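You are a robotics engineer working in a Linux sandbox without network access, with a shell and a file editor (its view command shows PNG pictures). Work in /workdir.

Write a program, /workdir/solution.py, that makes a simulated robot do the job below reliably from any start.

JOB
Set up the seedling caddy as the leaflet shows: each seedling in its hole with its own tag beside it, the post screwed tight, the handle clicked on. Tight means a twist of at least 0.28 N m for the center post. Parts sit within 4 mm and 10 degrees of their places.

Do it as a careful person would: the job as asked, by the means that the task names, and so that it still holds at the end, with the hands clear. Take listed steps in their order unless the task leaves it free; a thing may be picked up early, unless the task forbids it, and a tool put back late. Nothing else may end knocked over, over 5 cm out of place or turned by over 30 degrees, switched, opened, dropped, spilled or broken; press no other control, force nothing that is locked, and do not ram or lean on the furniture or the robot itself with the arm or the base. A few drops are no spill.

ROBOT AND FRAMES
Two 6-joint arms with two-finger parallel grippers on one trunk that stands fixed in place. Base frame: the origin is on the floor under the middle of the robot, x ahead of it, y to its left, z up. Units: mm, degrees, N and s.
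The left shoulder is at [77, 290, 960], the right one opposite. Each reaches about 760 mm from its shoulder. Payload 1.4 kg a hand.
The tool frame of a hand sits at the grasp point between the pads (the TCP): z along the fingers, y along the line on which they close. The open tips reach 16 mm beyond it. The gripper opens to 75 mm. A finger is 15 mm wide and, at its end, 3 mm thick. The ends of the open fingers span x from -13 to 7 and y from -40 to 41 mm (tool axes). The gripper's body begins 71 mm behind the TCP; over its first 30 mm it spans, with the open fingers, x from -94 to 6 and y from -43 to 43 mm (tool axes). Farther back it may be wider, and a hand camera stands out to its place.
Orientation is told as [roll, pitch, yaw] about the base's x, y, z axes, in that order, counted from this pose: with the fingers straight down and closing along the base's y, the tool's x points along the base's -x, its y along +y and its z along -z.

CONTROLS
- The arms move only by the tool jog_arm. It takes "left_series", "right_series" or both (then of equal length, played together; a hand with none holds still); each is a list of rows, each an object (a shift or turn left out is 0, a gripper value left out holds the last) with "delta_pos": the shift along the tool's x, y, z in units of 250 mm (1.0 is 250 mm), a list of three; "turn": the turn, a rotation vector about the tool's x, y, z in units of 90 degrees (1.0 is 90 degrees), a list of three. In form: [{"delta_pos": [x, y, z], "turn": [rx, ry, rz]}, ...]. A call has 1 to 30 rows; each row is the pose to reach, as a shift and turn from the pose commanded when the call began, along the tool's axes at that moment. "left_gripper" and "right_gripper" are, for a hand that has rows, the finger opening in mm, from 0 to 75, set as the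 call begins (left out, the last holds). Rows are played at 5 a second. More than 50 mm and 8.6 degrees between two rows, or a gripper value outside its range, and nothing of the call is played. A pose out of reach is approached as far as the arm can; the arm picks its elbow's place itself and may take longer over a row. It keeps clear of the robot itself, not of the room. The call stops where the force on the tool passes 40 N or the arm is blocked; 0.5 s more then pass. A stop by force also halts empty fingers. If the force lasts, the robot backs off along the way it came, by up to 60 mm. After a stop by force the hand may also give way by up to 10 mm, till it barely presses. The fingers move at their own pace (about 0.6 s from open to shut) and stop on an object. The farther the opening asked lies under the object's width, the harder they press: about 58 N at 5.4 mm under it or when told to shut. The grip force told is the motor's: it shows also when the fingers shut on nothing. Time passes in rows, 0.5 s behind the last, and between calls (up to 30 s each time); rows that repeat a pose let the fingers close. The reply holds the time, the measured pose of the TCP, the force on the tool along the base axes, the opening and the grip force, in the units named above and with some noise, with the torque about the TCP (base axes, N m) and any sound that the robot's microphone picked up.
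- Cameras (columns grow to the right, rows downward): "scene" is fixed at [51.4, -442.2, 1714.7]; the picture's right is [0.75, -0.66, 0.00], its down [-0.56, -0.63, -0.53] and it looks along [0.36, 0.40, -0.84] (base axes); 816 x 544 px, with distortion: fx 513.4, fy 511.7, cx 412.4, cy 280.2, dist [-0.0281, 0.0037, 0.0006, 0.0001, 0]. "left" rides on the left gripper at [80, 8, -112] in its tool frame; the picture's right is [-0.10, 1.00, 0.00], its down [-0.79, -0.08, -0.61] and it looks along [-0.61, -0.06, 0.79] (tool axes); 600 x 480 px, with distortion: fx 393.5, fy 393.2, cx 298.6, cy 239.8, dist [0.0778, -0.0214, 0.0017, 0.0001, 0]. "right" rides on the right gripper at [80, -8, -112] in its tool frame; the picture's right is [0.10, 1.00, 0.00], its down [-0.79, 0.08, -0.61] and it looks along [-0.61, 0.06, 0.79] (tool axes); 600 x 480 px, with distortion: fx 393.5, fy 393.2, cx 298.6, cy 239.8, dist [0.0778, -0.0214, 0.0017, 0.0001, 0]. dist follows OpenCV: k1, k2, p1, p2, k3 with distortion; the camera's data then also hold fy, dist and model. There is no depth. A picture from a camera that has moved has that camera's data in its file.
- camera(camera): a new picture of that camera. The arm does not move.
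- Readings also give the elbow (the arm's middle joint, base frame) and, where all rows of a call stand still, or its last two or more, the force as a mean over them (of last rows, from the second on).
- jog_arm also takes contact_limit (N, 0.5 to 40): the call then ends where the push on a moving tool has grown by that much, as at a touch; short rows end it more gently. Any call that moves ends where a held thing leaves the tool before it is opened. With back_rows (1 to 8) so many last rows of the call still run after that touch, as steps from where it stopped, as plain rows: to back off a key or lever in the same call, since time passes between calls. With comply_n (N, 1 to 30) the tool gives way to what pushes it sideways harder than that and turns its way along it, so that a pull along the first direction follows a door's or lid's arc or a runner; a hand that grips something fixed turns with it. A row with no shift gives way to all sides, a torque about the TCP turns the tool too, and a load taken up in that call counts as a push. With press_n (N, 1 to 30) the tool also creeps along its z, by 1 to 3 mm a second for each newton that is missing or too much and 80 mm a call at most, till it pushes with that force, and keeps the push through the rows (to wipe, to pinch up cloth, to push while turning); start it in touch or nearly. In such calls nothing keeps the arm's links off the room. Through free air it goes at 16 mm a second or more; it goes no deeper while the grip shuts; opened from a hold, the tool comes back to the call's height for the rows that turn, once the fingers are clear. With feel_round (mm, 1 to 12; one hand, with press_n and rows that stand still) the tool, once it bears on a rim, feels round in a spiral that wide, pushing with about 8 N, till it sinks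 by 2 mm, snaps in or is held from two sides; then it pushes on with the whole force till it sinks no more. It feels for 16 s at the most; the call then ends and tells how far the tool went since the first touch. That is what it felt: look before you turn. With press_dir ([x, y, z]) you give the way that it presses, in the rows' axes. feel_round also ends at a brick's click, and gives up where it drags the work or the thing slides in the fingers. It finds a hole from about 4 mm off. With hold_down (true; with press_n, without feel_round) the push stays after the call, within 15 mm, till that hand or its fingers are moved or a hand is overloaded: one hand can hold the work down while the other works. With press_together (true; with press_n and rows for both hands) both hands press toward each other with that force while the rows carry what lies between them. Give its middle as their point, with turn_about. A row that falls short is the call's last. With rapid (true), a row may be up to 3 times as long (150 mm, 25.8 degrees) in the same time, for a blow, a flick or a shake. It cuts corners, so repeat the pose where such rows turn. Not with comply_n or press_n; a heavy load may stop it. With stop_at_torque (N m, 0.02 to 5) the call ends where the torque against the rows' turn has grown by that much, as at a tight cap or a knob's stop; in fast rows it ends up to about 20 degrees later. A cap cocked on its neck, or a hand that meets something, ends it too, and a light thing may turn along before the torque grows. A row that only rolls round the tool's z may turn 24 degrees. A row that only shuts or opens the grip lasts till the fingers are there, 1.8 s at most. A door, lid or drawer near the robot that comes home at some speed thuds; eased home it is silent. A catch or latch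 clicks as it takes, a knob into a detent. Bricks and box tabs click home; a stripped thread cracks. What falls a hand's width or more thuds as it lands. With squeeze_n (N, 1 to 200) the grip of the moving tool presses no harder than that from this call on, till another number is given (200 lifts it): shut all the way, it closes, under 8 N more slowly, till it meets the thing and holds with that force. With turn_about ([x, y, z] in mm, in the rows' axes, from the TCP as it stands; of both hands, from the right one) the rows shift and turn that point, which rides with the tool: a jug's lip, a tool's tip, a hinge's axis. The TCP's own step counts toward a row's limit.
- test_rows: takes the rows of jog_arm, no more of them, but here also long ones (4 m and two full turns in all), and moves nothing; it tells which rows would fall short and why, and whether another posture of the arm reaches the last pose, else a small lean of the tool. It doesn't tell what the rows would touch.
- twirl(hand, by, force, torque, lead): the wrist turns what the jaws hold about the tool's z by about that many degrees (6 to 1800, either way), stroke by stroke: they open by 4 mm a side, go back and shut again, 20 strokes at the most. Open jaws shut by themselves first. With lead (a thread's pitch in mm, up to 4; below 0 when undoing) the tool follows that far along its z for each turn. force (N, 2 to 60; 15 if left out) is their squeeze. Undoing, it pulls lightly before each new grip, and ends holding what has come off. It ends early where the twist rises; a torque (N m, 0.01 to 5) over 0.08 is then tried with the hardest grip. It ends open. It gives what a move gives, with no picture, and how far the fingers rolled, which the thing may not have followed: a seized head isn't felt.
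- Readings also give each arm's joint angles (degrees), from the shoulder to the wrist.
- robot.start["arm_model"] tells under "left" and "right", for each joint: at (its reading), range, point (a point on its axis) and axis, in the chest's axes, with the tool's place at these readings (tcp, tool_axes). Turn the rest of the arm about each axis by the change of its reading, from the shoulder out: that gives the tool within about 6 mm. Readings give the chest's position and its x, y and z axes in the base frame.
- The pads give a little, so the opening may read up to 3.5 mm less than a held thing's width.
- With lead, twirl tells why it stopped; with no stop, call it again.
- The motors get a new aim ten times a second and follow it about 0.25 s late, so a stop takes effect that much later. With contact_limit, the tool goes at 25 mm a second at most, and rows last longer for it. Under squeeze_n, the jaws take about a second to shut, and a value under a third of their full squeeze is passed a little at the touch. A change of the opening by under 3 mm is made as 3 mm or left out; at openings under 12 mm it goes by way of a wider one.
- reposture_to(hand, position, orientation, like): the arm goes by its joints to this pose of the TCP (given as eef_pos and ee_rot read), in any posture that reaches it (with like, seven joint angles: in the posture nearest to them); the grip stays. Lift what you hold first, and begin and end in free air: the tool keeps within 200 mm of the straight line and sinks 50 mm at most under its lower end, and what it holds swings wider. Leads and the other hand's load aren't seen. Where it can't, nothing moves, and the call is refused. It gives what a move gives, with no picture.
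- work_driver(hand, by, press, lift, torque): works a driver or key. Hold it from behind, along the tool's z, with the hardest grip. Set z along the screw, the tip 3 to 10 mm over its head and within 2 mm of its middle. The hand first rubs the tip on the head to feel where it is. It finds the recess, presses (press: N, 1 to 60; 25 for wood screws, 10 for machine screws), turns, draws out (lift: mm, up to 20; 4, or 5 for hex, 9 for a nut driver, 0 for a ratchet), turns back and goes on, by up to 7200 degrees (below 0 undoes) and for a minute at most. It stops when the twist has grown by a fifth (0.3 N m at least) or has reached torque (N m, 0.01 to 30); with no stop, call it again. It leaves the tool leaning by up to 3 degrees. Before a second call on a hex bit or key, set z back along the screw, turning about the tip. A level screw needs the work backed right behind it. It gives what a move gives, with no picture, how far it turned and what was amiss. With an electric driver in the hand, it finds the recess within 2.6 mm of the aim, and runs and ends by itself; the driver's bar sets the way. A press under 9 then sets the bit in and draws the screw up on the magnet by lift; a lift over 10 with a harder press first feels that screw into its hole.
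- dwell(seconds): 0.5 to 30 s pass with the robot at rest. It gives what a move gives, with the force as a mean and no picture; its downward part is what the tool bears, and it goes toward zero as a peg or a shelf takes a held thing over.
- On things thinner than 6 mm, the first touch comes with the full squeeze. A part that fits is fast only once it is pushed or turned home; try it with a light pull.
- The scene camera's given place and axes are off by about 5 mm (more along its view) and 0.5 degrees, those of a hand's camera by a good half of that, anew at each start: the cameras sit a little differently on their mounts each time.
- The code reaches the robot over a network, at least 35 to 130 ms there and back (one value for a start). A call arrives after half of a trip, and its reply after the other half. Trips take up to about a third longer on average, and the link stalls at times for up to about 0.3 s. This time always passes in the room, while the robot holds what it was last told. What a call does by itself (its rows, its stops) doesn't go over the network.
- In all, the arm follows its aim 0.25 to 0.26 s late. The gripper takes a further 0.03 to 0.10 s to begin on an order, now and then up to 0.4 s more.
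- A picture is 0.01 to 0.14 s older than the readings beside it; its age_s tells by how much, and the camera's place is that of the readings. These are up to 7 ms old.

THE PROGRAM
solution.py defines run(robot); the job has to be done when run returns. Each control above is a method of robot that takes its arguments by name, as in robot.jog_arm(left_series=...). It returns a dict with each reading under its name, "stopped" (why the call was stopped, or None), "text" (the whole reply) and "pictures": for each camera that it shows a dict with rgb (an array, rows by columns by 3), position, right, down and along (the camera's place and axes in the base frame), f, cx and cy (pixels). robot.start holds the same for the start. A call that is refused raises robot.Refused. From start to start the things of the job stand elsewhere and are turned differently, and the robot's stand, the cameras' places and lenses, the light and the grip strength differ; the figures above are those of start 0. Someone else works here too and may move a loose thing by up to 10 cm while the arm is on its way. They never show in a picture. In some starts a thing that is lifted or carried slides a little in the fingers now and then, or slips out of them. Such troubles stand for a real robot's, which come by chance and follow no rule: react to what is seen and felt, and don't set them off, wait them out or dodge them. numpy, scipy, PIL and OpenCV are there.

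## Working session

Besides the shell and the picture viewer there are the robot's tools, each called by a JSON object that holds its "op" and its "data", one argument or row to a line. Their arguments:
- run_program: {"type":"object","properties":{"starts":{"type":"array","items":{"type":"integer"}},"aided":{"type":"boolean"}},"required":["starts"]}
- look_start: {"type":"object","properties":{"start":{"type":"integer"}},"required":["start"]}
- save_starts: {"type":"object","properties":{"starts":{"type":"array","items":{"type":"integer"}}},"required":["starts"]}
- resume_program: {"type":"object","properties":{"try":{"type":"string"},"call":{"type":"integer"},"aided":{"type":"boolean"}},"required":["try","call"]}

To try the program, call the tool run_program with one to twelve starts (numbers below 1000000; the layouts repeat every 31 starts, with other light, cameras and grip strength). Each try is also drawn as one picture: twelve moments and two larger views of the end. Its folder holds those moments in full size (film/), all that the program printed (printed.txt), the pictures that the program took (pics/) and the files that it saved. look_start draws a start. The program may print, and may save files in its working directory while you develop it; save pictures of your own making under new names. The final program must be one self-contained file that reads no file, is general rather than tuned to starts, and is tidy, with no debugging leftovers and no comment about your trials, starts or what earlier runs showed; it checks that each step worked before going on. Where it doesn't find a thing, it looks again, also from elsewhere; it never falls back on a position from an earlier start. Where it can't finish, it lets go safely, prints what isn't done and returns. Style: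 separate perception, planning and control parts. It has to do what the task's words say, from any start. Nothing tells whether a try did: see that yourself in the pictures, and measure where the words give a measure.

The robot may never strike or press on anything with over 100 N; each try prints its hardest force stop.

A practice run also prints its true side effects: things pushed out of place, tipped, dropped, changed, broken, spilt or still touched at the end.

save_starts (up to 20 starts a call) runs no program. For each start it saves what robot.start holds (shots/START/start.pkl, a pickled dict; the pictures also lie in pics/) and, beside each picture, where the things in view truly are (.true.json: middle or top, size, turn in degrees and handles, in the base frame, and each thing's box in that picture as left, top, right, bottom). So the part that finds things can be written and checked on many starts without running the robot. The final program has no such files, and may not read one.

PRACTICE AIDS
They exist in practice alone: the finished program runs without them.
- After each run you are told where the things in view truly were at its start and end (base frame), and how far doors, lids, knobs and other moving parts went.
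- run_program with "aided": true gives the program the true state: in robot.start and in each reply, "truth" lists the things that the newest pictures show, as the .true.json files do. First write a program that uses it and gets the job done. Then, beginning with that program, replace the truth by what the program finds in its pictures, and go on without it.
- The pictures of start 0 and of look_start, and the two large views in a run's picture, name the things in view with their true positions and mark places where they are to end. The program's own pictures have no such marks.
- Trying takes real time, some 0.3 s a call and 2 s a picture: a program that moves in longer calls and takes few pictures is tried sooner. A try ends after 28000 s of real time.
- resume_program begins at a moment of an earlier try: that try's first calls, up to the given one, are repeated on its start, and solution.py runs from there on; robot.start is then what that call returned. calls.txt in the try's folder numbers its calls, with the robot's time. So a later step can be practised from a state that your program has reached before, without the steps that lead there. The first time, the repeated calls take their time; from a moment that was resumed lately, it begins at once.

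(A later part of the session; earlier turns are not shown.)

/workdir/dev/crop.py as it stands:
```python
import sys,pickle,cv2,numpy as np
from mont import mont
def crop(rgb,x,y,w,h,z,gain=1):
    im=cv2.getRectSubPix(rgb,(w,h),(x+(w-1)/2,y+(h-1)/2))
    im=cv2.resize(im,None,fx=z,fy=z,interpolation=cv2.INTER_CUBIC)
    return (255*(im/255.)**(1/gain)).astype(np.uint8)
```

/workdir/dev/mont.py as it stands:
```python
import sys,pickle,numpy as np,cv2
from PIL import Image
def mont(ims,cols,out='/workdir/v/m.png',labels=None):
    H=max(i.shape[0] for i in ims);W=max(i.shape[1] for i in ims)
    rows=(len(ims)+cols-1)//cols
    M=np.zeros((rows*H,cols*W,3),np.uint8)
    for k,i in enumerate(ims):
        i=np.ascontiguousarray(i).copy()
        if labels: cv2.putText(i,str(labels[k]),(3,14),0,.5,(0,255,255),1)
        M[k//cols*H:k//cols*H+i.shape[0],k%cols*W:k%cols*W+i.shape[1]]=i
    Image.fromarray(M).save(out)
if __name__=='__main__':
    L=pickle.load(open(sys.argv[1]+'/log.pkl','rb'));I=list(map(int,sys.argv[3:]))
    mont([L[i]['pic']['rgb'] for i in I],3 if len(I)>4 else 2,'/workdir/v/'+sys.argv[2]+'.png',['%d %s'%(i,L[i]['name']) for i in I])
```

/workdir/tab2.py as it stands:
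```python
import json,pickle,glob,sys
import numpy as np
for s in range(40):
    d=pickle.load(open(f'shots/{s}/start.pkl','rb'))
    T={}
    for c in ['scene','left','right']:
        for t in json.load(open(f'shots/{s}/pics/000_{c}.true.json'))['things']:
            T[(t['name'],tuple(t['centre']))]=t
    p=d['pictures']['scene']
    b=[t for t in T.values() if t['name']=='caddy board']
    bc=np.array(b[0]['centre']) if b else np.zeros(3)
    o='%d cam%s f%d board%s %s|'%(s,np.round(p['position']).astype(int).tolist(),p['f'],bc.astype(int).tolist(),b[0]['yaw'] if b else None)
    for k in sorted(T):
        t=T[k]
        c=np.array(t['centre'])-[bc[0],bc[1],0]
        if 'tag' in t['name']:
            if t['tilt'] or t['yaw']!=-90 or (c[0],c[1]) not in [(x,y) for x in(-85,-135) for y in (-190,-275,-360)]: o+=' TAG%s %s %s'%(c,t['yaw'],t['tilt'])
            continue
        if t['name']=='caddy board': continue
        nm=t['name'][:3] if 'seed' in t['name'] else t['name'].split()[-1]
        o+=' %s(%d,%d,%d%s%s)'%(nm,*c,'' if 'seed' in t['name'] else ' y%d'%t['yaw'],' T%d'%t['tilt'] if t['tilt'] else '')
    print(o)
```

View /workdir/start0/pics/000_scene.png

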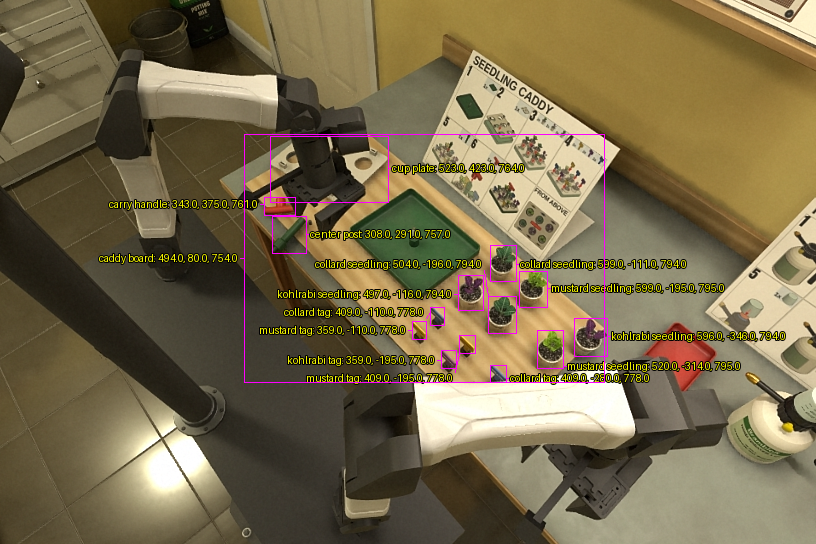

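```bash
cd /workdir && ls v; cat dev/geo4.py; cat dev/geo6.py dev/geo7.py; python3 tab2.py | cut -c1-420
```

```text
a.png
b.png
c.png
d.png
l.png
m.png
# geometry fits with hull silhouettes
from fitlib import *
import sys
def ring(r,z,n=32,ph=0):
    a=(np.arange(n)+ph)*2*np.pi/n;return np.c_[r*np.cos(a),r*np.sin(a),z+0*a]
def lathe(prof,n=32,ph=0): return np.vstack([ring(r,z,n,ph) for r,z in prof])
def rr(a,b,r,n=6):
    t=np.concatenate([np.linspace(0,90,n)+90*k for k in range(4)]);c=np.repeat([[1,1],[-1,1],[-1,-1],[1,-1]],n,0)
    return c*[a-r,b-r]+r*np.c_[np.cos(np.radians(t)),np.sin(np.radians(t))]
def prism(xy,z0,z1): return np.vstack([np.c_[xy,np.full(len(xy),z)] for z in(z0,z1)])
def sil(p,T,V,sp=4,use=None):
    """samples (solid, i, j, t), normals"""
    U=[proj(p,v,T).astype(np.float32) for v in V];H=[cv2.convexHull(u,returnPoints=False)[:,0] for u in U];out=[];N=[]
    for k,(u,h) in enumerate(zip(U,H)):
        if use is not None and k not in use: continue
        c=u[h].mean(0);d=u[np.roll(h,-1)]-u[h];ln=np.linalg.norm(d,axis=1);cum=np.r_[0,np.cumsum(ln)]
        for s in np.arange(sp/2,min(cum[-1],5000),sp):
            e=np.searchsorted(cum,s)-1;t=(s-cum[e])/ln[e];q=u[h[e]]+t*d[e];n=np.array([d[e,1],-d[e,0]])/ln[e];n*=np.sign(n@(q-c))
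            if any(cv2.pointPolygonTest(U[m][H[m]],tuple(map(float,q)),True)>-1.5 for m in range(len(V)) if m!=k): continue
            out.append((k,h[e],h[(e+1)%len(h)],t));N.append(n)
    return np.array(out),np.array(N)
def pts(V,S):
    off=np.r_[0,np.cumsum([len(v) for v in V])];A=np.vstack(V);k=S[:,0].astype(int)
    return A[off[k]+S[:,1].astype(int)]*(1-S[:,3:])+A[off[k]+S[:,2].astype(int)]*S[:,3:]
Lm=np.zeros((480,600),np.uint8)
cv2.fillPoly(Lm,[np.array([[0,388],[184,192],[198,192],[207,225],[203,440],[302,436],[302,382],[426,375],[398,215],[398,175],[413,172],[460,245],[570,315],[600,360],[600,480],[0,480]])],1)
Lm=cv2.dilate(Lm,np.ones((5,5)));MK={'left':Lm,'right':cv2.dilate(Lm[:,::-1].copy(),np.ones((17,17)))}
def srch(img,u,n,R,cls):
    s=np.arange(-R-3,R+3.1,.5);t=np.c_[-n[:,1],n[:,0]];pr=0
    for k in(-1.5,0,1.5):
        m=(u[:,None]+s[None,:,None]*n[:,None]+k*t[:,None]).astype(np.float32)
        pr=pr+cv2.remap(img,m[...,0],m[...,1],cv2.INTER_LINEAR,borderMode=cv2.BORDER_REPLICATE)/3
    g=np.linalg.norm(pr[:,4:-6]-pr[:,6:-4],axis=2);w=cls(pr[:,1:-9],pr[:,9:-1]);s=s[5:-5]
    pk=(g[:,1:-1]>=g[:,:-2])&(g[:,1:-1]>g[:,2:])&w[:,1:-1]
    sc=np.where(pk,np.sqrt(g[:,1:-1])*np.exp(-.5*(s[1:-1]/(R*.8))**2),0)
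    i=sc.argmax(1)+1;r=np.arange(len(u));a,b,c=g[r,i-1],g[r,i],g[r,i+1]
    return s[i]+.25*(a-c)/np.minimum(a-2*b+c,-1e-6),(sc.max(1)>0)&(b>3)
lg=lambda a,i,j:np.log((a[...,i]+4)/(a[...,j]+4))
green=lambda a,b:(lg(a,1,0)>.15)&(lg(b,1,0)<lg(a,1,0)-.2)&(lg(b,1,0)<.15)
red=lambda a,b:(lg(a,0,1)>.75)&(lg(b,0,1)<.7)
def bundle(items,G,model,cls,Rs,free,use=None,prior=.3,show=None,gain=1.3):
    """items: dict(p,T(cam in obj),hand); free: sigma(6) of each camera"""
    K=list(G);G0=np.array([G[k] for k in K],float);T0=[it['T'] for it in items];x=np.r_[G0,np.zeros(6*len(items))];nk=len(K)
    for n_,R in enumerate(Rs):
        V=model(dict(zip(K,x[:nk])));M=[]
        for k,it in enumerate(items):
            T=step(T0[k],x[nk+6*k:][:6]);S,n=sil(it['p'],T,V,4,use);X=pts(V,S);u=proj(it['p'],X,T)
            ok=(u[:,0]>4)&(u[:,0]<595)&(u[:,1]>4)&(u[:,1]<475);ui=np.clip(u,0,[599,479]).astype(int);ok&=MK[it['hand']][ui[:,1],ui[:,0]]==0
            off,f=srch(cv2.GaussianBlur(it['p']['rgb'].astype(np.float32),(0,0),.7),u,n,R,cls);ok&=f
            M.append((S[ok],(u+off[:,None]*n)[ok],n[ok]))
        def res(x):
            V=model(dict(zip(K,x[:nk])));o=[(x[:nk]-G0)*(30 if R>6 else prior)]
            for k,it in enumerate(items):
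                d=x[nk+6*k:][:6];S,v,n=M[k]
                if len(S): o.append(((proj(it['p'],pts(V,S),step(T0[k],d))-v)*n).sum(1))
                o.append(d/free)
            return np.concatenate(o)
        s=least_squares(res,x,loss='cauchy',f_scale=max(.5,R/4),max_nfev=6);x=s.x
    G=dict(zip(K,x[:nk]));print({k:round(float(v),2) for k,v in G.items()},np.median(abs(s.fun)),[len(m[0]) for m in M]);print(x[nk:].reshape(-1,6))
    for k,it in enumerate(items): it['T']=step(T0[k],x[nk+6*k:][:6])
    if show:
        ims=[]
        for k in show:
            it=items[k];V=model(G);S,n=sil(it['p'],it['T'],V,3,use);u=proj(it['p'],pts(V,S),it['T']);c=np.clip((u.min(0)+u.max(0))/2,0,[600,480]);w=int(min(np.ptp(u,axis=0).max()+20,600));z=400/w
            A=np.array([[z,0,200-z*c[0]],[0,z,200-z*c[1]]]);im=cv2.warpAffine(it['p']['rgb'],A,(400,400),flags=cv2.INTER_CUBIC);im=(255*(im/255.)**(1/gain)).astype(np.uint8)
            for q in u*z+A[:,2]: cv2.circle(im,tuple(np.round(q).astype(int)),1,(0,0,255),-1)
            ims.append(im)
        mont(ims,3)
    return G
L5=pickle.load(open('../runs/005_start4/log.pkl','rb'));L6=pickle.load(open('../runs/006_start4/log.pkl','rb'))
def camL(e):
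    Tr=read_pose(e['read'],'left');q=ik('left',Tr);M=inv(Tr)@camT(e['pic']);trk=q-ik('left',e['cmd']['left'])
    return pose(None,(0,0,2.68))@fk('left',q+np.array([.72,-.38,1.36,-1.67,2,2.16])+np.array([.65,.04,.01,.04,.1,.17])*trk)@step(M,np.array([.37,.97,3.25,.11,-.13,-.13]))
if __name__=='__main__':
    W=pose(None,(414,80,750))
    it=[dict(p=e['pic'],T=inv(W)@camL(e),hand='left') for e in L5[:5]+L6[24:34]]
    bundle(it,dict(a=98,b=122,r=12,h=20,a0=98),lambda g:[np.vstack([np.c_[rr(g['a'],g['b'],g['r']),np.full(24,g['h'])],np.c_[rr(g['a0'],g['b']+g['a0']-g['a'],g['r']),np.zeros(24)]])],green,[10,8,5,3,2,2],np.array([1,1,1,.2,.2,.2])*2,show=[0,3,4])
    pickle.dump([i['T'] for i in it],open('trayT.pkl','wb'))
    def tri(obs):
        A=[];b=[]
        for k,uv in obs:
            T=it[k]['T'];d=T[:3,:3]@rays(it[k]['p'],[uv])[0];d/=np.linalg.norm(d);P=np.eye(3)-np.outer(d,d);A.append(P);b.append(P@T[:3,3])
        return np.linalg.lstsq(np.vstack(A),np.concatenate(b),rcond=None)[0]
    print('studtip',tri([(3,(290.2,256)),(1,(292.5,232.5)),(2,(286.5,249)),(0,(291,210.5))]))
    for z in(3,4,20,22,60): print(z,proj(it[3]['p'],np.array([0,0,z]),it[3]['T']))
from geo4 import *
from crop import crop
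TG={'K1':(259,-280),'K2':(259,-195),'M1':(259,-110),'C1':(309,-280),'M2':(309,-195),'C2':(309,-110)}
init={22:dict(K1=(97,129),K2=(300,158),M1=(479,182),M2=(285,245),C1=(108,224)),23:dict(K1=(122,165),K2=(301,188),M1=(462,210),M2=(288,241)),
27:dict(K1=(139,22),K2=(344,57),M1=(528,87),C1=(160,105),M2=(320,131),C2=(466,153)),25:dict(C1=(147,101),M2=(255,220),K2=(324,170),C2=(333,307)),28:dict(K2=(564,116),M2=(458,147),M1=(549,225),C2=(465,240)),24:dict(M2=(251,160),K2=(354,170),C2=(240,310),M1=(321,310))}
it=[]
for i,d in init.items():
    p=L5[i]['pic'];T0=camT(p);X=np.array([TG[k]+(796,) for k in d]);uv=np.array(list(d.values()))
    if i==24: uv=uv+[[0,40],[0,40],[0,0],[0,0]]
    s=least_squares(lambda x:np.r_[(proj(p,X,step(T0,x))-uv).ravel(),x[:3]/5,x[3:]/2],np.zeros(6));print(i,s.x,abs(s.fun).max())
    it.append(dict(p=p,T=step(T0,s.x),hand='right'))
def tags(g):
    V=[]
    for c in TG.values():
        h=prism(rr(19,g['h']/2,g['r']),-1.5,1.5)[:,[2,0,1]]+[c[0],c[1],806-g['h']/2]
        s=prism(rr(g['w'],(38-g['z'])/2,.01,2),-1.5,1.5)[:,[2,0,1]]+[c[0],c[1],750+(38+g['z'])/2];V+=[h,s]
    return V
def col(a): return (lg(a,1,2)>1.1)|(lg(a,2,1)>.15)
G=bundle(it,dict(h=20,r=4,w=6,z=18),tags,lambda a,b:col(a)&~col(b),[8,6,4,3,2,2],np.array([3,3,3,1,1,1])*2,show=[0,2,4])
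os.rename('../v/m.png','../v/a.png')
CU=[(368,-200),(419,-290),(382,-105),(499,-111),(499,-195)]
ims=[]
for k,c in[(2,0),(4,0),(0,0),(4,3),(5,0),(2,2)]:
    p=it[k]['p'];T=it[k]['T'];c=np.array(CU[c]+(750,));m=proj(p,c+[0,0,30],T);z=400/170
    A=np.array([[z,0,200-z*m[0]],[0,z,200-z*m[1]]]);im=cv2.warpAffine(p['rgb'],A,(400,400),flags=cv2.INTER_CUBIC)
    for r,h in[(25,46),(21.5,46),(18,0)]:
        for q in proj(p,ring(r,h,40)+c,T)*z+A[:,2]: cv2.circle(im,tuple(np.round(q).astype(int)),1,(0,0,255),-1)
    ims.append(im)
mont(ims,3)
from PIL import Image
Image.fromarray(np.vstack([np.array(Image.open('../v/a.png')),np.array(Image.open('../v/m.png'))])).save('../v/m.png')
pickle.dump(it,open('tagT.pkl','wb'))
from geo4 import *
items=[]
for s in range(0,24):
    d=pickle.load(open(f'../shots/{s}/start.pkl','rb'))
    for h in SG:
        p=d['pictures'][h];items.append(dict(p=p,M=inv(read_pose(d,h))@camT(p),w=d[h+'_grip_width'],k=len(items),img=cv2.GaussianBlur(p['rgb'].astype(np.float32),(0,0),.7),h=h))
n0=len(items)
for e in L6[46:51]:
    p=e['pic'];items.append(dict(p=p,M=inv(read_pose(e['read'],'left'))@camT(p),w=e['read']['left_grip_width'],k=n0,img=cv2.GaussianBlur(p['rgb'].astype(np.float32),(0,0),.7),h='left'))
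for h in SG: 
    A=np.array([i['M'] for i in items[:n0] if i['h']==h]);print(A.mean(0)[:3].round(4).tolist(),A.std(0)[:3,3])
# vertices: base outer, knee, tip outer, tip inner near, tip inner far, far edge
G=np.array([[6.5,23,-56],[6.5,6.5,-14],[6.3,2.2,14.5],[6.3,0,15.5],[-5,0,15],[-36,0,-26]],float);G=np.array([G,G])
seg=[(0,1,14),(1,2,10),(2,3,1),(3,4,4),(4,5,16)]
def P(G,w):
    X=[];D=[]
    for k,s in enumerate((-1,1)):
        g=(G[k]+[0,w/2,0])*[1,s,1]
        for a,b,n in seg:
            t=(np.arange(n)+.8)/(n+.6);X.append(g[a]+t[:,None]*(g[b]-g[a]));D.append(np.tile((g[b]-g[a])*s*.01,(n,1)))
    return np.vstack(X),np.vstack(D)
x=np.zeros((n0+1,6));sig=np.array([2,2,2.5,.25,.25,.25]);G0=G.copy()
dark=lambda a,b:(b.sum(-1)>a.sum(-1)*1.3)&(a.max(-1)<110)
for R in[14,10,8,5,3,2,2]:
    M=[]
    for it in items:
        T=step(it['M'],x[it['k']]);X,D=P(G,it['w']);u=proj(it['p'],X,T);t=proj(it['p'],X+D,T)-u;n=np.c_[-t[:,1],t[:,0]];n/=np.linalg.norm(n,axis=1)[:,None]
        off,f=srch(it['img'],u,n,R,dark);M.append((f&(u[:,0]>5)&(u[:,0]<594),u+off[:,None]*n,n))
    def r1(G,it,m,d):
        X,_=P(G,it['w']);return ((proj(it['p'],X,step(it['M'],d))-m[1])*m[2]).sum(1)[m[0]]
    for _ in range(2):
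        N=36+6*(n0+1);H=np.zeros((N,N));g=np.zeros(N);allr=[]
        for it,m in zip(items,M):
            d=x[it['k']];r=r1(G,it,m,d);allr.append(r)
            J=np.array([r1(G+1e-3*np.eye(36)[j].reshape(G.shape),it,m,d)-r for j in range(36)]+[r1(G,it,m,d+1e-3*np.eye(6)[j])-r for j in range(6)]).T/1e-3
            w=1/(1+(r/max(.5,R/4))**2)/.25;ix=np.r_[np.arange(36),36+6*it['k']+np.arange(6)];H[np.ix_(ix,ix)]+=J.T@(J*w[:,None]);g[ix]+=J.T@(w*r)
        sg=np.full((2,6,3),1.5 if R<9 else .01);sg[:,3:,1]=.05;sg[:,:4,0]=.2
        pr=np.r_[1/sg.ravel()**2,np.tile(1/sig**2,n0+1)];dx=-np.linalg.solve(H+np.diag(pr),g+pr*np.r_[(G-G0).ravel(),x.ravel()])
        G=G+dx[:36].reshape(G.shape);x=x+dx[36:].reshape(-1,6)
print(G.reshape(2,-1).round(2).tolist(),np.median(abs(np.concatenate(allr))),np.mean([m[0].mean() for m in M]));print(x[:n0:2].mean(0),x[1:n0:2].mean(0),x[:n0].std(0),abs(x).max(0),x[8],x[-1])
print(np.sqrt(np.diag(np.linalg.inv(H[-12:-6,-12:-6]+np.diag(1/sig**2)))))
0 cam[51, -442, 1715] f513 board[494, 80, 754] -90.0| handle(-151,295,761 y-35 T104) post(-186,211,757 y135 T99) col(10,-276,794) col(105,-191,794) plate(29,343,764 y-77) koh(3,-196,794) koh(102,-426,794) mus(26,-394,795) mus(105,-275,795)
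1 cam[-122, 1060, 1649] f718 board[494, 80, 754] -90.0| handle(-118,264,761 y-178 T104) post(-138,192,762 y-4 T87) col(33,-296,794) col(105,-190,794) plate(100,349,764 y-15) koh(-21,-198,794) koh(83,-502,764 T80) mus(-21,-387,795) mus(105,-275,795)
2 cam[42, -427, 1701] f523 board[544, 80, 754] -90.0| handle(-195,362,751 y91 T104) post(-114,224,762 y-77 T87) col(-34,-268,794) col(105,-191,794) plate(20,304,764 y-90) koh(25,-173,794) koh(128,-394,794) mus(24,-375,795) mus(129,-286,795)
3 cam[168, 240, 1833] f571 board[444, 30, 754] -90.0| handle(-188,279,755 y-78 T128) post(-149,180,762 y-71 T87) col(10,-276,794) col(137,-202,794) plate(22,324,764 y-170) koh(-34,-202,794) koh(105,-360,794) mus(32,-360,795) mus(105,-275,795)
4 cam[100, 778, 1514] f563 board[394, 80, 754] -90.0| handle(-139,377,761 y141 T104) post(-117,274,762 y149 T87) col(-26,-280,794) col(105,-191,794) plate(94,339,764 y6) koh(-12,-185,794) koh(138,-415,794) mus(25,-370,795) mus(105,-275,795)
5 cam[129, -485, 1714] f622 board[494, 130, 754] -90.0| handle(-169,320,761 y140 T104) post(-163,248,759 y154 T90) col(-17,-277,794) col(105,-190,794) plate(89,369,763 y92 T3) koh(3,-169,794) koh(87,-497,763 T80) mus(-25,-396,795) mus(108,-305,795)
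6 cam[-53, 872, 1436] f564 board[394, 180, 754] -90.0| handle(-140,390,761 y-37 T104) post(-137,261,762 y114 T87) col(-19,-309,794) col(104,-174,794) plate(48,330,764 y176) tray(20,0,780 y-90) koh(10,-190,794) koh(112,-390,794) mus(-20,-395,795) mus(103,-258,795)
7 cam[216, 241, 1842] f550 board[544, -20, 754] -90.0| handle(-140,384,761 y94 T104) post(-184,216,757 y-104 T97) col(10,-276,794) col(116,-193,794) plate(13,309,764 y-83) koh(10,-190,794) koh(73,-502,764 T80) mus(57,-352,795) mus(135,-319,795)
8 cam[93, -496, 1742] f718 board[444, 80, 754] -90.0| handle(-106,414,761 y-153 T104) post(-127,255,762 y137 T87) col(10,-275,794) col(105,-190,794) plate(50,285,764 y-90) koh(-40,-203,794) koh(95,-499,764 T80) mus(-2,-369,795) mus(105,-275,795)
9 cam[88, 23, 2195] f718 board[494, 80, 754] -90.0| handle(-139,352,761 y-136 T104) post(-188,280,752 y162 T87) col(35,-261,794) col(105,-191,794) plate(50,285,764 y-90) koh(25,-171,794) koh(105,-426,794) mus(21,-340,795) mus(119,-279,795)
10 cam[81, 886, 1472] f594 board[0, 0, 0] None| handle(240,376,761 y-62 T104) post(269,290,803 y-90) col(360,-195,794) col(499,-111,794) TAG[ 309. -280.  778.] -90.0 0 TAG[ 309. -110.  778.] -90.0 0 plate(456,464,761 y-180 T4) tray(414,80,780 y-90) koh(359,-100,794) koh(509,-299,794) TAG[ 259. -280.  778.] -90.0 0 TAG[ 259. -195.  778.] -90.0 0 mus(381,-278,795) mus(499,-195,795) TAG[ 259. -110.  778.] -90.0 0 TAG[ 3
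11 cam[20, -760, 1802] f718 board[444, 80, 754] -90.0| handle(-150,356,761 y-18 T104) post(-174,230,759 y-127 T80) col(10,-276,794) col(105,-191,794) plate(50,285,764 y-90) koh(-27,-178,794) koh(105,-360,794) mus(14,-398,795) mus(105,-275,795)
12 cam[-499, -1024, 1947] f718 board[544, 30, 754] -90.0| handle(-156,371,761 y-4 T104) post(-132,232,762 y-177 T86) col(10,-276,794) col(105,-191,794) plate(50,285,764 y-90) tray(20,0,780 y-90) koh(-24,-201,794) koh(121,-394,794) mus(16,-395,795) mus(102,-294,795)
13 cam[-267, -1084, 2176] f718 board[444, 30, 754] -90.0| handle(-98,291,761 y-118 T104) post(-127,185,762 y-179 T86) col(36,-296,794) col(105,-191,794) plate(51,357,764 y91) koh(30,-207,794) koh(74,-495,764 T80) mus(-28,-373,795) mus(123,-311,795)
14 cam[131, 742, 1602] f588 board[444, 180, 754] -90.0| handle(-189,330,755 y64 T79) post(-171,190,760 y167 T99) col(10,-276,794) col(105,-191,794) plate(52,266,764 y94) koh(-21,-172,794) koh(130,-349,794) mus(9,-344,795) mus(105,-275,795)
15 cam[63, 870, 1403] f611 board[444, 130, 754] -90.0| handle(-169,340,761 y51 T104) post(-115,173,762 y16 T87) col(-36,-271,794) col(105,-191,794) plate(50,285,764 y-90) koh(18,-167,794) koh(112,-408,794) mus(10,-360,795) mus(105,-275,795)
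16 cam[-200, 771, 2310] f718 board[444, -20, 754] -90.0| handle(-115,367,761 y-154 T104) post(-139,237,762 y163 T86) col(10,-276,794) col(105,-191,794) plate(50,285,764 y-90) koh(-16,-179,794) koh(127,-402,794) mus(39,-361,795) mus(105,-275,795)
17 cam[210, 783, 1399] f539 board[494, 30, 754] -90.0| handle(-135,385,761 y19 T104) post(-140,226,762 y-107 T87) col(-20,-275,794) col(136,-190,794) plate(50,285,764 y-90) tray(20,0,780 y-90) koh(10,-190,794) koh(137,-382,794) mus(29,-379,795) mus(105,-275,795)
18 cam[207, -508, 1692] f644 board[494, 180, 754] -90.0| post(-125,192,762 y-21 T87) col(-26,-274,794) col(101,-167,794) plate(50,285,764 y-90) tray(20,0,780 y-90) koh(-23,-170,794) koh(134,-388,794) mus(15,-380,795) mus(109,-311,795)
19 cam[236, -514, 1711] f566 board[494, 80, 754] -90.0| handle(-195,342,751 y91 T104) post(-149,242,762 y-38 T86) col(10,-275,794) col(122,-194,794) plate(54,354,764 y-9) koh(39,-176,794) koh(105,-360,794) mus(10,-360,795) mus(105,-275,795)
20 cam[-66, 1061, 1628] f718 board[494, 80, 754] -90.0| handle(-116,412,761 y-96 T104) post(-113,239,762 y-152 T87) col(26,-276,794) col(127,-185,794) plate(50,285,764 y-90) koh(38,-173,794) koh(120,-377,794) mus(10,-360,795) mus(105,-275,795)
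21 cam[83, 237, 1815] f594 board[394, 30, 754] -90.0| handle(-164,310,761 y95 T104) col(-41,-289,794) col(105,-191,794) plate(50,285,764 y-90) tray(20,0,780 y-90) koh(10,-190,794) koh(121,-378,794) mus(39,-390,795) mus(105,-275,795)
22 cam[-145, -954, 2247] f718 board[494, -20, 754] -90.0| handle(-104,322,761 y109 T104) post(-115,180,762 y138 T87) col(46,-276,794) col(105,-191,794) plate(46,321,764 y95) koh(-23,-176,794) koh(125,-401,794) mus(27,-395,795) mus(130,-307,795)
23 cam[-53, 757, 1428] f642 board[494, 130, 754] -90.0| handle(-135,292,761 y-2 T104) post(-151,171,761 y-179 T84) col(-7,-278,794) col(116,-167,794) plate(51,301,764 y-95) koh(-20,-173,794) koh(105,-360,794) mus(10,-360,795) mus(105,-275,795)
24 cam[-770, -1407, 2162] f718 board[544, 80, 754] -90.0| handle(-177,366,760 y52 T97) post(-146,221,762 y-128 T86) col(-13,-285,794) col(105,-191,794) plate(50,285,764 y-90) koh(-40,-172,794) koh(118,-499,764 T80) mus(-22,-398,795) mus(123,-302,795)
25 cam[-674, -1424, 2188] f718 board[494, 130, 754] -90.0| handle(-188,349,755 y-104 T128) post(-182,248,758 y172 T99) col(6,-288,794) col(105,-190,794) plate(50,285,764 y-90) tray(20,0,780 y-90) koh(-30,-172,794) koh(136,-414,794) mus(-41,-373,795)
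26 cam[-335, -1108, 1984] f718 board[444, 180, 754] -90.0| handle(-96,346,761 y-125 T104) post(-125,242,762 y-18 T87) col(28,-269,794) col(121,-175,794) plate(86,373,762 y-1 T3) koh(-5,-171,794) koh(111,-480,764 T80) mus(-38,-351,795) mus(105,-275,795)
27 cam[30, -1079, 1662] f718 board[494, 30, 754] -90.0| handle(-131,357,761 y176 T104) post(-174,236,759 y-177 T99) col(10,-276,794) col(105,-191,794) plate(50,285,764 y-90) koh(29,-206,794) koh(80,-474,764 T80) mus(20,-395,795) mus(123,-292,795)
28 cam[237, -874, 1447] f699 board[444, 30, 754] -90.0| handle(-145,274,761 y96 T104) post(-164,182,759 y-174 T90) col(10,-276,794) col(105,-191,794) plate(50,285,764 y-90) koh(25,-190,794) koh(112,-495,764 T80) mus(-3,-393,795) mus(105,-275,795)
29 cam[112, -481, 1686] f478 board[494, 180, 754] -90.0| handle(-148,361,761 y-78 T104) post(-185,236,757 y166 T98) col(-21,-312,794) col(105,-190,794) plate(49,343,764 y-173) koh(27,-162,794) koh(114,-396,794) mus(3,-393,795) mus(105,-275,795)
30 cam[-32, -727, 1946] f718 board[444, 80, 754] -90.0| handle(-174,286,761 y83 T102) post(-129,193,762 y14 T87) col(-22,-267,794) col(105,-191,794) plate(50,285,764 y-90) koh(27,-169,794) koh(61,-483,763 T80) mus(-37,-386,795) mus(105,-275,795)
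31 cam[-234, -816, 1721] f718 board[494, 80, 754] -90.0| handle(-151,295,761 y-35 T104) post(-186,211,757 y135 T99) col(10,-276,794) col(105,-191,794) plate(29,343,764 y-77) koh(3,-196,794) koh(102,-426,794) mus(26,-394,795) mus(105,-275,795)
32 cam[-180, -1359, 1808] f718 board[494, 80, 754] -90.0| handle(-118,264,761 y-178 T104) post(-138,192,762 y-4 T87) col(33,-296,794) col(105,-191,794) plate(100,349,764 y-15) koh(-21,-199,794) koh(83,-502,764 T80) mus(-21,-387,795) mus(105,-275,795)
33 cam[137, 396, 2160] f718 board[544, 80, 754] -90.0| handle(-195,362,751 y91 T104) post(-114,224,762 y-77 T87) col(-34,-268,794) col(105,-191,794) plate(20,304,764 y-90) koh(25,-173,794) koh(128,-394,794) mus(24,-375,795) mus(129,-286,795)
34 cam[72, -152, 1833] f609 board[444, 30, 754] -90.0| handle(-188,279,755 y-78 T128) post(-149,180,762 y-71 T87) col(10,-276,794) col(137,-202,794) plate(22,324,764 y-170) koh(-34,-202,794) koh(105,-360,794) mus(32,-360,795) mus(105,-275,795)
35 cam[28, -824, 1853] f718 board[394, 80, 754] -90.0| handle(-139,377,761 y141 T104) col(-26,-279,794) col(105,-190,794) plate(94,339,764 y6) tray(20,0,780 y-90) koh(-12,-185,794) koh(138,-415,794) mus(25,-370,795) mus(105,-275,795)
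36 cam[-326, -961, 1399] f718 board[494, 130, 754] -90.0| handle(-169,319,761 y140 T104) post(-163,248,759 y154 T90) col(-17,-277,794) col(105,-191,794) plate(89,369,763 y92 T3) koh(3,-169,794) koh(87,-497,763 T80) mus(-25,-396,795) mus(108,-305,795)
37 cam[157, 944, 1429] f554 board[0, 0, 0] None| handle(254,570,761 y-37 T104) post(257,441,762 y114 T87) col(375,-129,794) col(498,6,794) TAG[ 309. -180.  778.] -90.0 0 TAG[309. -10. 778.] -90.0 0 plate(442,510,764 y176) tray(414,180,780 y-90) koh(404,-10,794) koh(506,-210,794) TAG[ 259. -180.  778.] -90.0 0 TAG[259. -95. 778.] -90.0 0 mus(374,-215,795) mus(497,-78,795) TAG[259. -10. 778.] -90.0 0 TAG[309. -95. 778.
38 cam[-361, -914, 2221] f718 board[544, -20, 754] -90.0| handle(-140,384,761 y94 T104) post(-184,216,757 y-104 T97) col(10,-276,794) col(116,-193,794) plate(13,309,764 y-83) koh(10,-190,794) koh(73,-502,764 T80) mus(57,-352,795) mus(135,-319,795)
39 cam[148, 192, 1902] f718 board[444, 80, 754] -90.0| handle(-106,414,761 y-153 T104) post(-126,255,762 y137 T87) col(10,-276,794) col(105,-191,794) plate(50,285,764 y-90) koh(-40,-204,794) koh(95,-499,764 T80) mus(-2,-369,795) mus(105,-275,795)
```

```bash
cd /workdir && python3 dev/mont.py runs/005_start4 a 0 3 6 8 11 13 16 19 20 && python3 dev/mont.py runs/005_start4 b 22 24 25 27 && python3 -c "
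import json
for s in (6,12,10):
  print(open(f'shots/{s}/pics/000_scene.true.json').read()[:2500]);print()
"; cat runs/005_start4/calls.txt | head -5; ls runs/005_start4
```

```text
{"time_s": 0.0, "things": [{"name": "cup plate", "centre": [442.0, 510.0, 764.0], "size": [244.0, 196.0, 29.0], "yaw": 176.0, "tilt": 0, "foot_top_z": [750.0, 779.0], "box": [137, 310, 338, 460]}, {"name": "collard seedling", "centre": [498.0, 6.0, 794.0], "size": [51.0, 50.0, 88.0], "yaw": -37.0, "tilt": 0, "foot_top_z": [750.0, 838.0], "box": [362, 183, 386, 211]}, {"name": "collard tag", "centre": [309.0, -180.0, 778.0], "size": [38.0, 3.0, 56.0], "yaw": -90.0, "tilt": 0, "foot_top_z": [750.0, 806.0], "box": [486, 163, 494, 182]}, {"name": "kohlrabi seedling", "centre": [404.0, -10.0, 794.0], "size": [51.0, 50.0, 87.0], "yaw": -100.0, "tilt": 0, "foot_top_z": [750.0, 837.0], "box": [405, 174, 429, 219]}, {"name": "mustard seedling", "centre": [497.0, -78.0, 795.0], "size": [51.0, 50.0, 89.0], "yaw": 27.0, "tilt": 0, "foot_top_z": [750.0, 839.0], "box": [382, 156, 403, 192]}, {"name": "mustard tag", "centre": [259.0, -10.0, 778.0], "size": [38.0, 3.0, 56.0], "yaw": -90.0, "tilt": 0, "foot_top_z": [750.0, 806.0], "box": [478, 207, 486, 229]}, {"name": "mustard seedling", "centre": [374.0, -215.0, 795.0], "size": [51.0, 50.0, 89.0], "yaw": 98.0, "tilt": 0, "foot_top_z": [750.0, 839.0], "box": [459, 137, 481, 177]}, {"name": "mustard tag", "centre": [309.0, -95.0, 778.0], "size": [38.0, 3.0, 56.0], "yaw": -90.0, "tilt": 0, "foot_top_z": [750.0, 806.0], "box": [471, 181, 479, 202]}, {"name": "collard seedling", "centre": [375.0, -129.0, 794.0], "size": [51.0, 50.0, 88.0], "yaw": -14.0, "tilt": 0, "foot_top_z": [750.0, 838.0], "box": [442, 153, 466, 195]}, {"name": "collard tag", "centre": [309.0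, -10.0, 778.0], "size": [38.0, 3.0, 56.0], "yaw": -90.0, "tilt": 0, "foot_top_z": [750.0, 806.0], "box": [454, 200, 463, 222]}, {"name": "kohlrabi seedling", "centre": [506.0, -210.0, 794.0], "size": [51.0, 50.0, 87.0], "yaw": 25.0, "tilt": 0, "foot_top_z": [750.0, 837.0], "box": [411, 125, 428, 166]}, {"name": "kohlrabi tag", "centre": [259.0, -95.0, 778.0], "size": [38.0, 3.0, 56.0], "yaw": -90.0, "tilt": 0, "foot_top_z": [750.0, 806.0], "box": [493, 190, 499, 208]}, {"name": "center post", "centre": [257.0, 441.0, 762.0], "size": [27.0, 27.0, 106.0], "yaw": 114.0, "tilt": 87, "foot_top_z": [745.0, 779.0], "box": [354, 357, 377, 422]}, {"name": "carry handle", "centre": [254.0, 570.0, 761.0], "size": [80.0, 24.0, 37.0], "yaw": -37.0, "tilt": 104, "foot_top_z": [745.0, 777.0], "box": [301, 428, 339, 482]}, {"name": "green drip tray", "centre": [414.0, 180.0, 780.0],

{"time_s": 0.0, "things": [{"name": "cup plate", "centre": [594.0, 315.0, 764.0], "size": [244.0, 196.0, 29.0], "yaw": -90.0, "tilt": 0, "foot_top_z": [750.0, 779.0], "box": [315, 217, 396, 272]}, {"name": "collard seedling", "centre": [649.0, -161.0, 794.0], "size": [51.0, 50.0, 88.0], "yaw": -100.0, "tilt": 0, "foot_top_z": [750.0, 838.0], "box": [479, 304, 494, 315]}, {"name": "kohlrabi seedling", "centre": [520.0, -171.0, 794.0], "size": [51.0, 50.0, 87.0], "yaw": 87.0, "tilt": 0, "foot_top_z": [750.0, 837.0], "box": [446, 308, 467, 342]}, {"name": "kohlrabi tag", "centre": [409.0, -330.0, 778.0], "size": [38.0, 3.0, 56.0], "yaw": -90.0, "tilt": 0, "foot_top_z": [750.0, 806.0], "box": [477, 380, 484, 390]}, {"name": "mustard seedling", "centre": [646.0, -264.0, 795.0], "size": [51.0, 50.0, 89.0], "yaw": 37.0, "tilt": 0, "foot_top_z": [750.0, 839.0]}, {"name": "mustard tag", "centre": [409.0, -160.0, 778.0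], "size": [38.0, 3.0, 56.0], "yaw": -90.0, "tilt": 0, "foot_top_z": [750.0, 806.0], "box": [416, 337, 428, 354]}, {"name": "mustard seedling", "centre": [560.0, -365.0, 795.0], "size": [51.0, 50.0, 89.0], "yaw": 147.0, "tilt": 0, "foot_top_z": [750.0, 839.0], "box": [523, 335, 541, 372]}, {"name": "mustard tag", "centre": [459.0, -245.0, 778.0], "size": [38.0, 3.0, 56.0], "yaw": -90.0, "tilt": 0, "foot_top_z": [750.0, 806.0], "box": [457, 344, 469, 360]}, {"name": "collard seedling", "centre": [554.0, -246.0, 794.0], "size": [51.0, 50.0, 88.0], "yaw": -88.0, "tilt": 0, "foot_top_z": [750.0, 838.0], "box": [479, 312, 495, 345]}, {"name": "collard tag", "centre": [459.0, -160.0, 778.0], "size": [38.0, 3.0, 56.0], "yaw": -90.0, "tilt": 0, "foot_top_z": [750.0, 806.0], "box": [430, 327, 443, 344]}, {"name": "kohlrabi seedling", "centre": [665.0, -364.0, 794.0], "size": [51.0, 50.0, 87.0], "yaw": -97.0, "tilt": 0, "foot_top_z": [750.0, 837.0], "box": [546, 334, 567, 350]}, {"name": "kohlrabi tag", "centre": [409.0, -245.0, 778.0], "size": [38.0, 3.0, 56.0], "yaw": -90.0, "tilt": 0, "foot_top_z": [750.0, 806.0], "box": [443, 354, 455, 371]}, {"name": "center post", "centre": [412.0, 262.0, 762.0], "size": [27.0, 27.0, 106.0], "yaw": -177.0, "tilt": 86, "foot_top_z": [745.0, 779.0], "box": [294, 268, 323, 292]}, {"name": "carry handle", "centre": [388.0, 401.0, 761.0], "size": [80.0, 24.0, 37.0], "yaw": -4.0, "tilt": 104, "foot_top_z": [745.0, 777.0], "box": [262, 255, 288, 273]}, {"name": "caddy board", "centre": [544.0, 30.0, 754.0], "size": [860.0, 350.0,

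{"time_s": 0.0, "things": [{"name": "cup plate", "centre": [456.0, 464.0, 761.0], "size": [244.0, 196.0, 29.0], "yaw": -180.0, "tilt": 4, "foot_top_z": [740.0, 782.0], "box": [133, 345, 343, 497]}, {"name": "collard seedling", "centre": [499.0, -111.0, 794.0], "size": [51.0, 50.0, 88.0], "yaw": -100.0, "tilt": 0, "foot_top_z": [750.0, 838.0], "box": [343, 169, 368, 205]}, {"name": "collard tag", "centre": [309.0, -280.0, 778.0], "size": [38.0, 3.0, 56.0], "yaw": -90.0, "tilt": 0, "foot_top_z": [750.0, 806.0], "box": [459, 150, 464, 171]}, {"name": "kohlrabi seedling", "centre": [359.0, -100.0, 794.0], "size": [51.0, 50.0, 87.0], "yaw": -167.0, "tilt": 0, "foot_top_z": [750.0, 837.0], "box": [405, 178, 430, 219]}, {"name": "kohlrabi tag", "centre": [259.0, -280.0, 778.0], "size": [38.0, 3.0, 56.0], "yaw": -90.0, "tilt": 0, "foot_top_z": [750.0, 806.0], "box": [481, 154, 486, 174]}, {"name": "mustard seedling", "centre": [499.0, -195.0, 795.0], "size": [51.0, 50.0, 89.0], "yaw": -88.0, "tilt": 0, "foot_top_z": [750.0, 839.0], "box": [357, 146, 370, 185]}, {"name": "mustard tag", "centre": [259.0, -110.0, 778.0], "size": [38.0, 3.0, 56.0], "yaw": -90.0, "tilt": 0, "foot_top_z": [750.0, 806.0], "box": [463, 193, 469, 215]}, {"name": "mustard seedling", "centre": [381.0, -278.0, 795.0], "size": [51.0, 50.0, 89.0], "yaw": -158.0, "tilt": 0, "foot_top_z": [750.0, 839.0], "box": [419, 134, 442, 169]}, {"name": "mustard tag", "centre": [309.0, -195.0, 778.0], "size": [38.0, 3.0, 56.0], "yaw": -90.0, "tilt": 0, "foot_top_z": [750.0, 806.0], "box": [450, 169, 456, 190]}, {"name": "collard seedling", "centre": [360.0, -195.0, 794.0], "size": [51.0, 50.0, 88.0], "yaw": -82.0, "tilt": 0, "foot_top_z": [750.0, 838.0], "box": [417, 152, 441, 195]}, {"name": "collard tag", "centre": [309.0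, -110.0, 778.0], "size": [38.0, 3.0, 56.0], "yaw": -90.0, "tilt": 0, "foot_top_z": [750.0, 806.0], "box": [439, 190, 445, 211]}, {"name": "kohlrabi seedling", "centre": [509.0, -299.0, 794.0], "size": [51.0, 50.0, 87.0], "yaw": 32.0, "tilt": 0, "foot_top_z": [750.0, 837.0]}, {"name": "kohlrabi tag", "centre": [259.0, -195.0, 778.0], "size": [38.0, 3.0, 56.0], "yaw": -90.0, "tilt": 0, "foot_top_z": [750.0, 806.0], "box": [472, 173, 478, 193]}, {"name": "center post", "centre": [269.0, 290.0, 803.0], "size": [27.0, 27.0, 106.0], "yaw": -90.0, "tilt": 0, "foot_top_z": [750.0, 856.0], "box": [392, 309, 410, 363]}, {"name": "carry handle", "centre": [240.0, 376.0, 761.0], "size": [80.0, 24.0,

1 1.4 s jog_arm
2 2.5 s dwell
3 2.5 s camera
4 4.9 s jog_arm
5 6.0 s dwell
calls.txt
film
film.png
log.pkl
pics
printed.txt
solution.py
```

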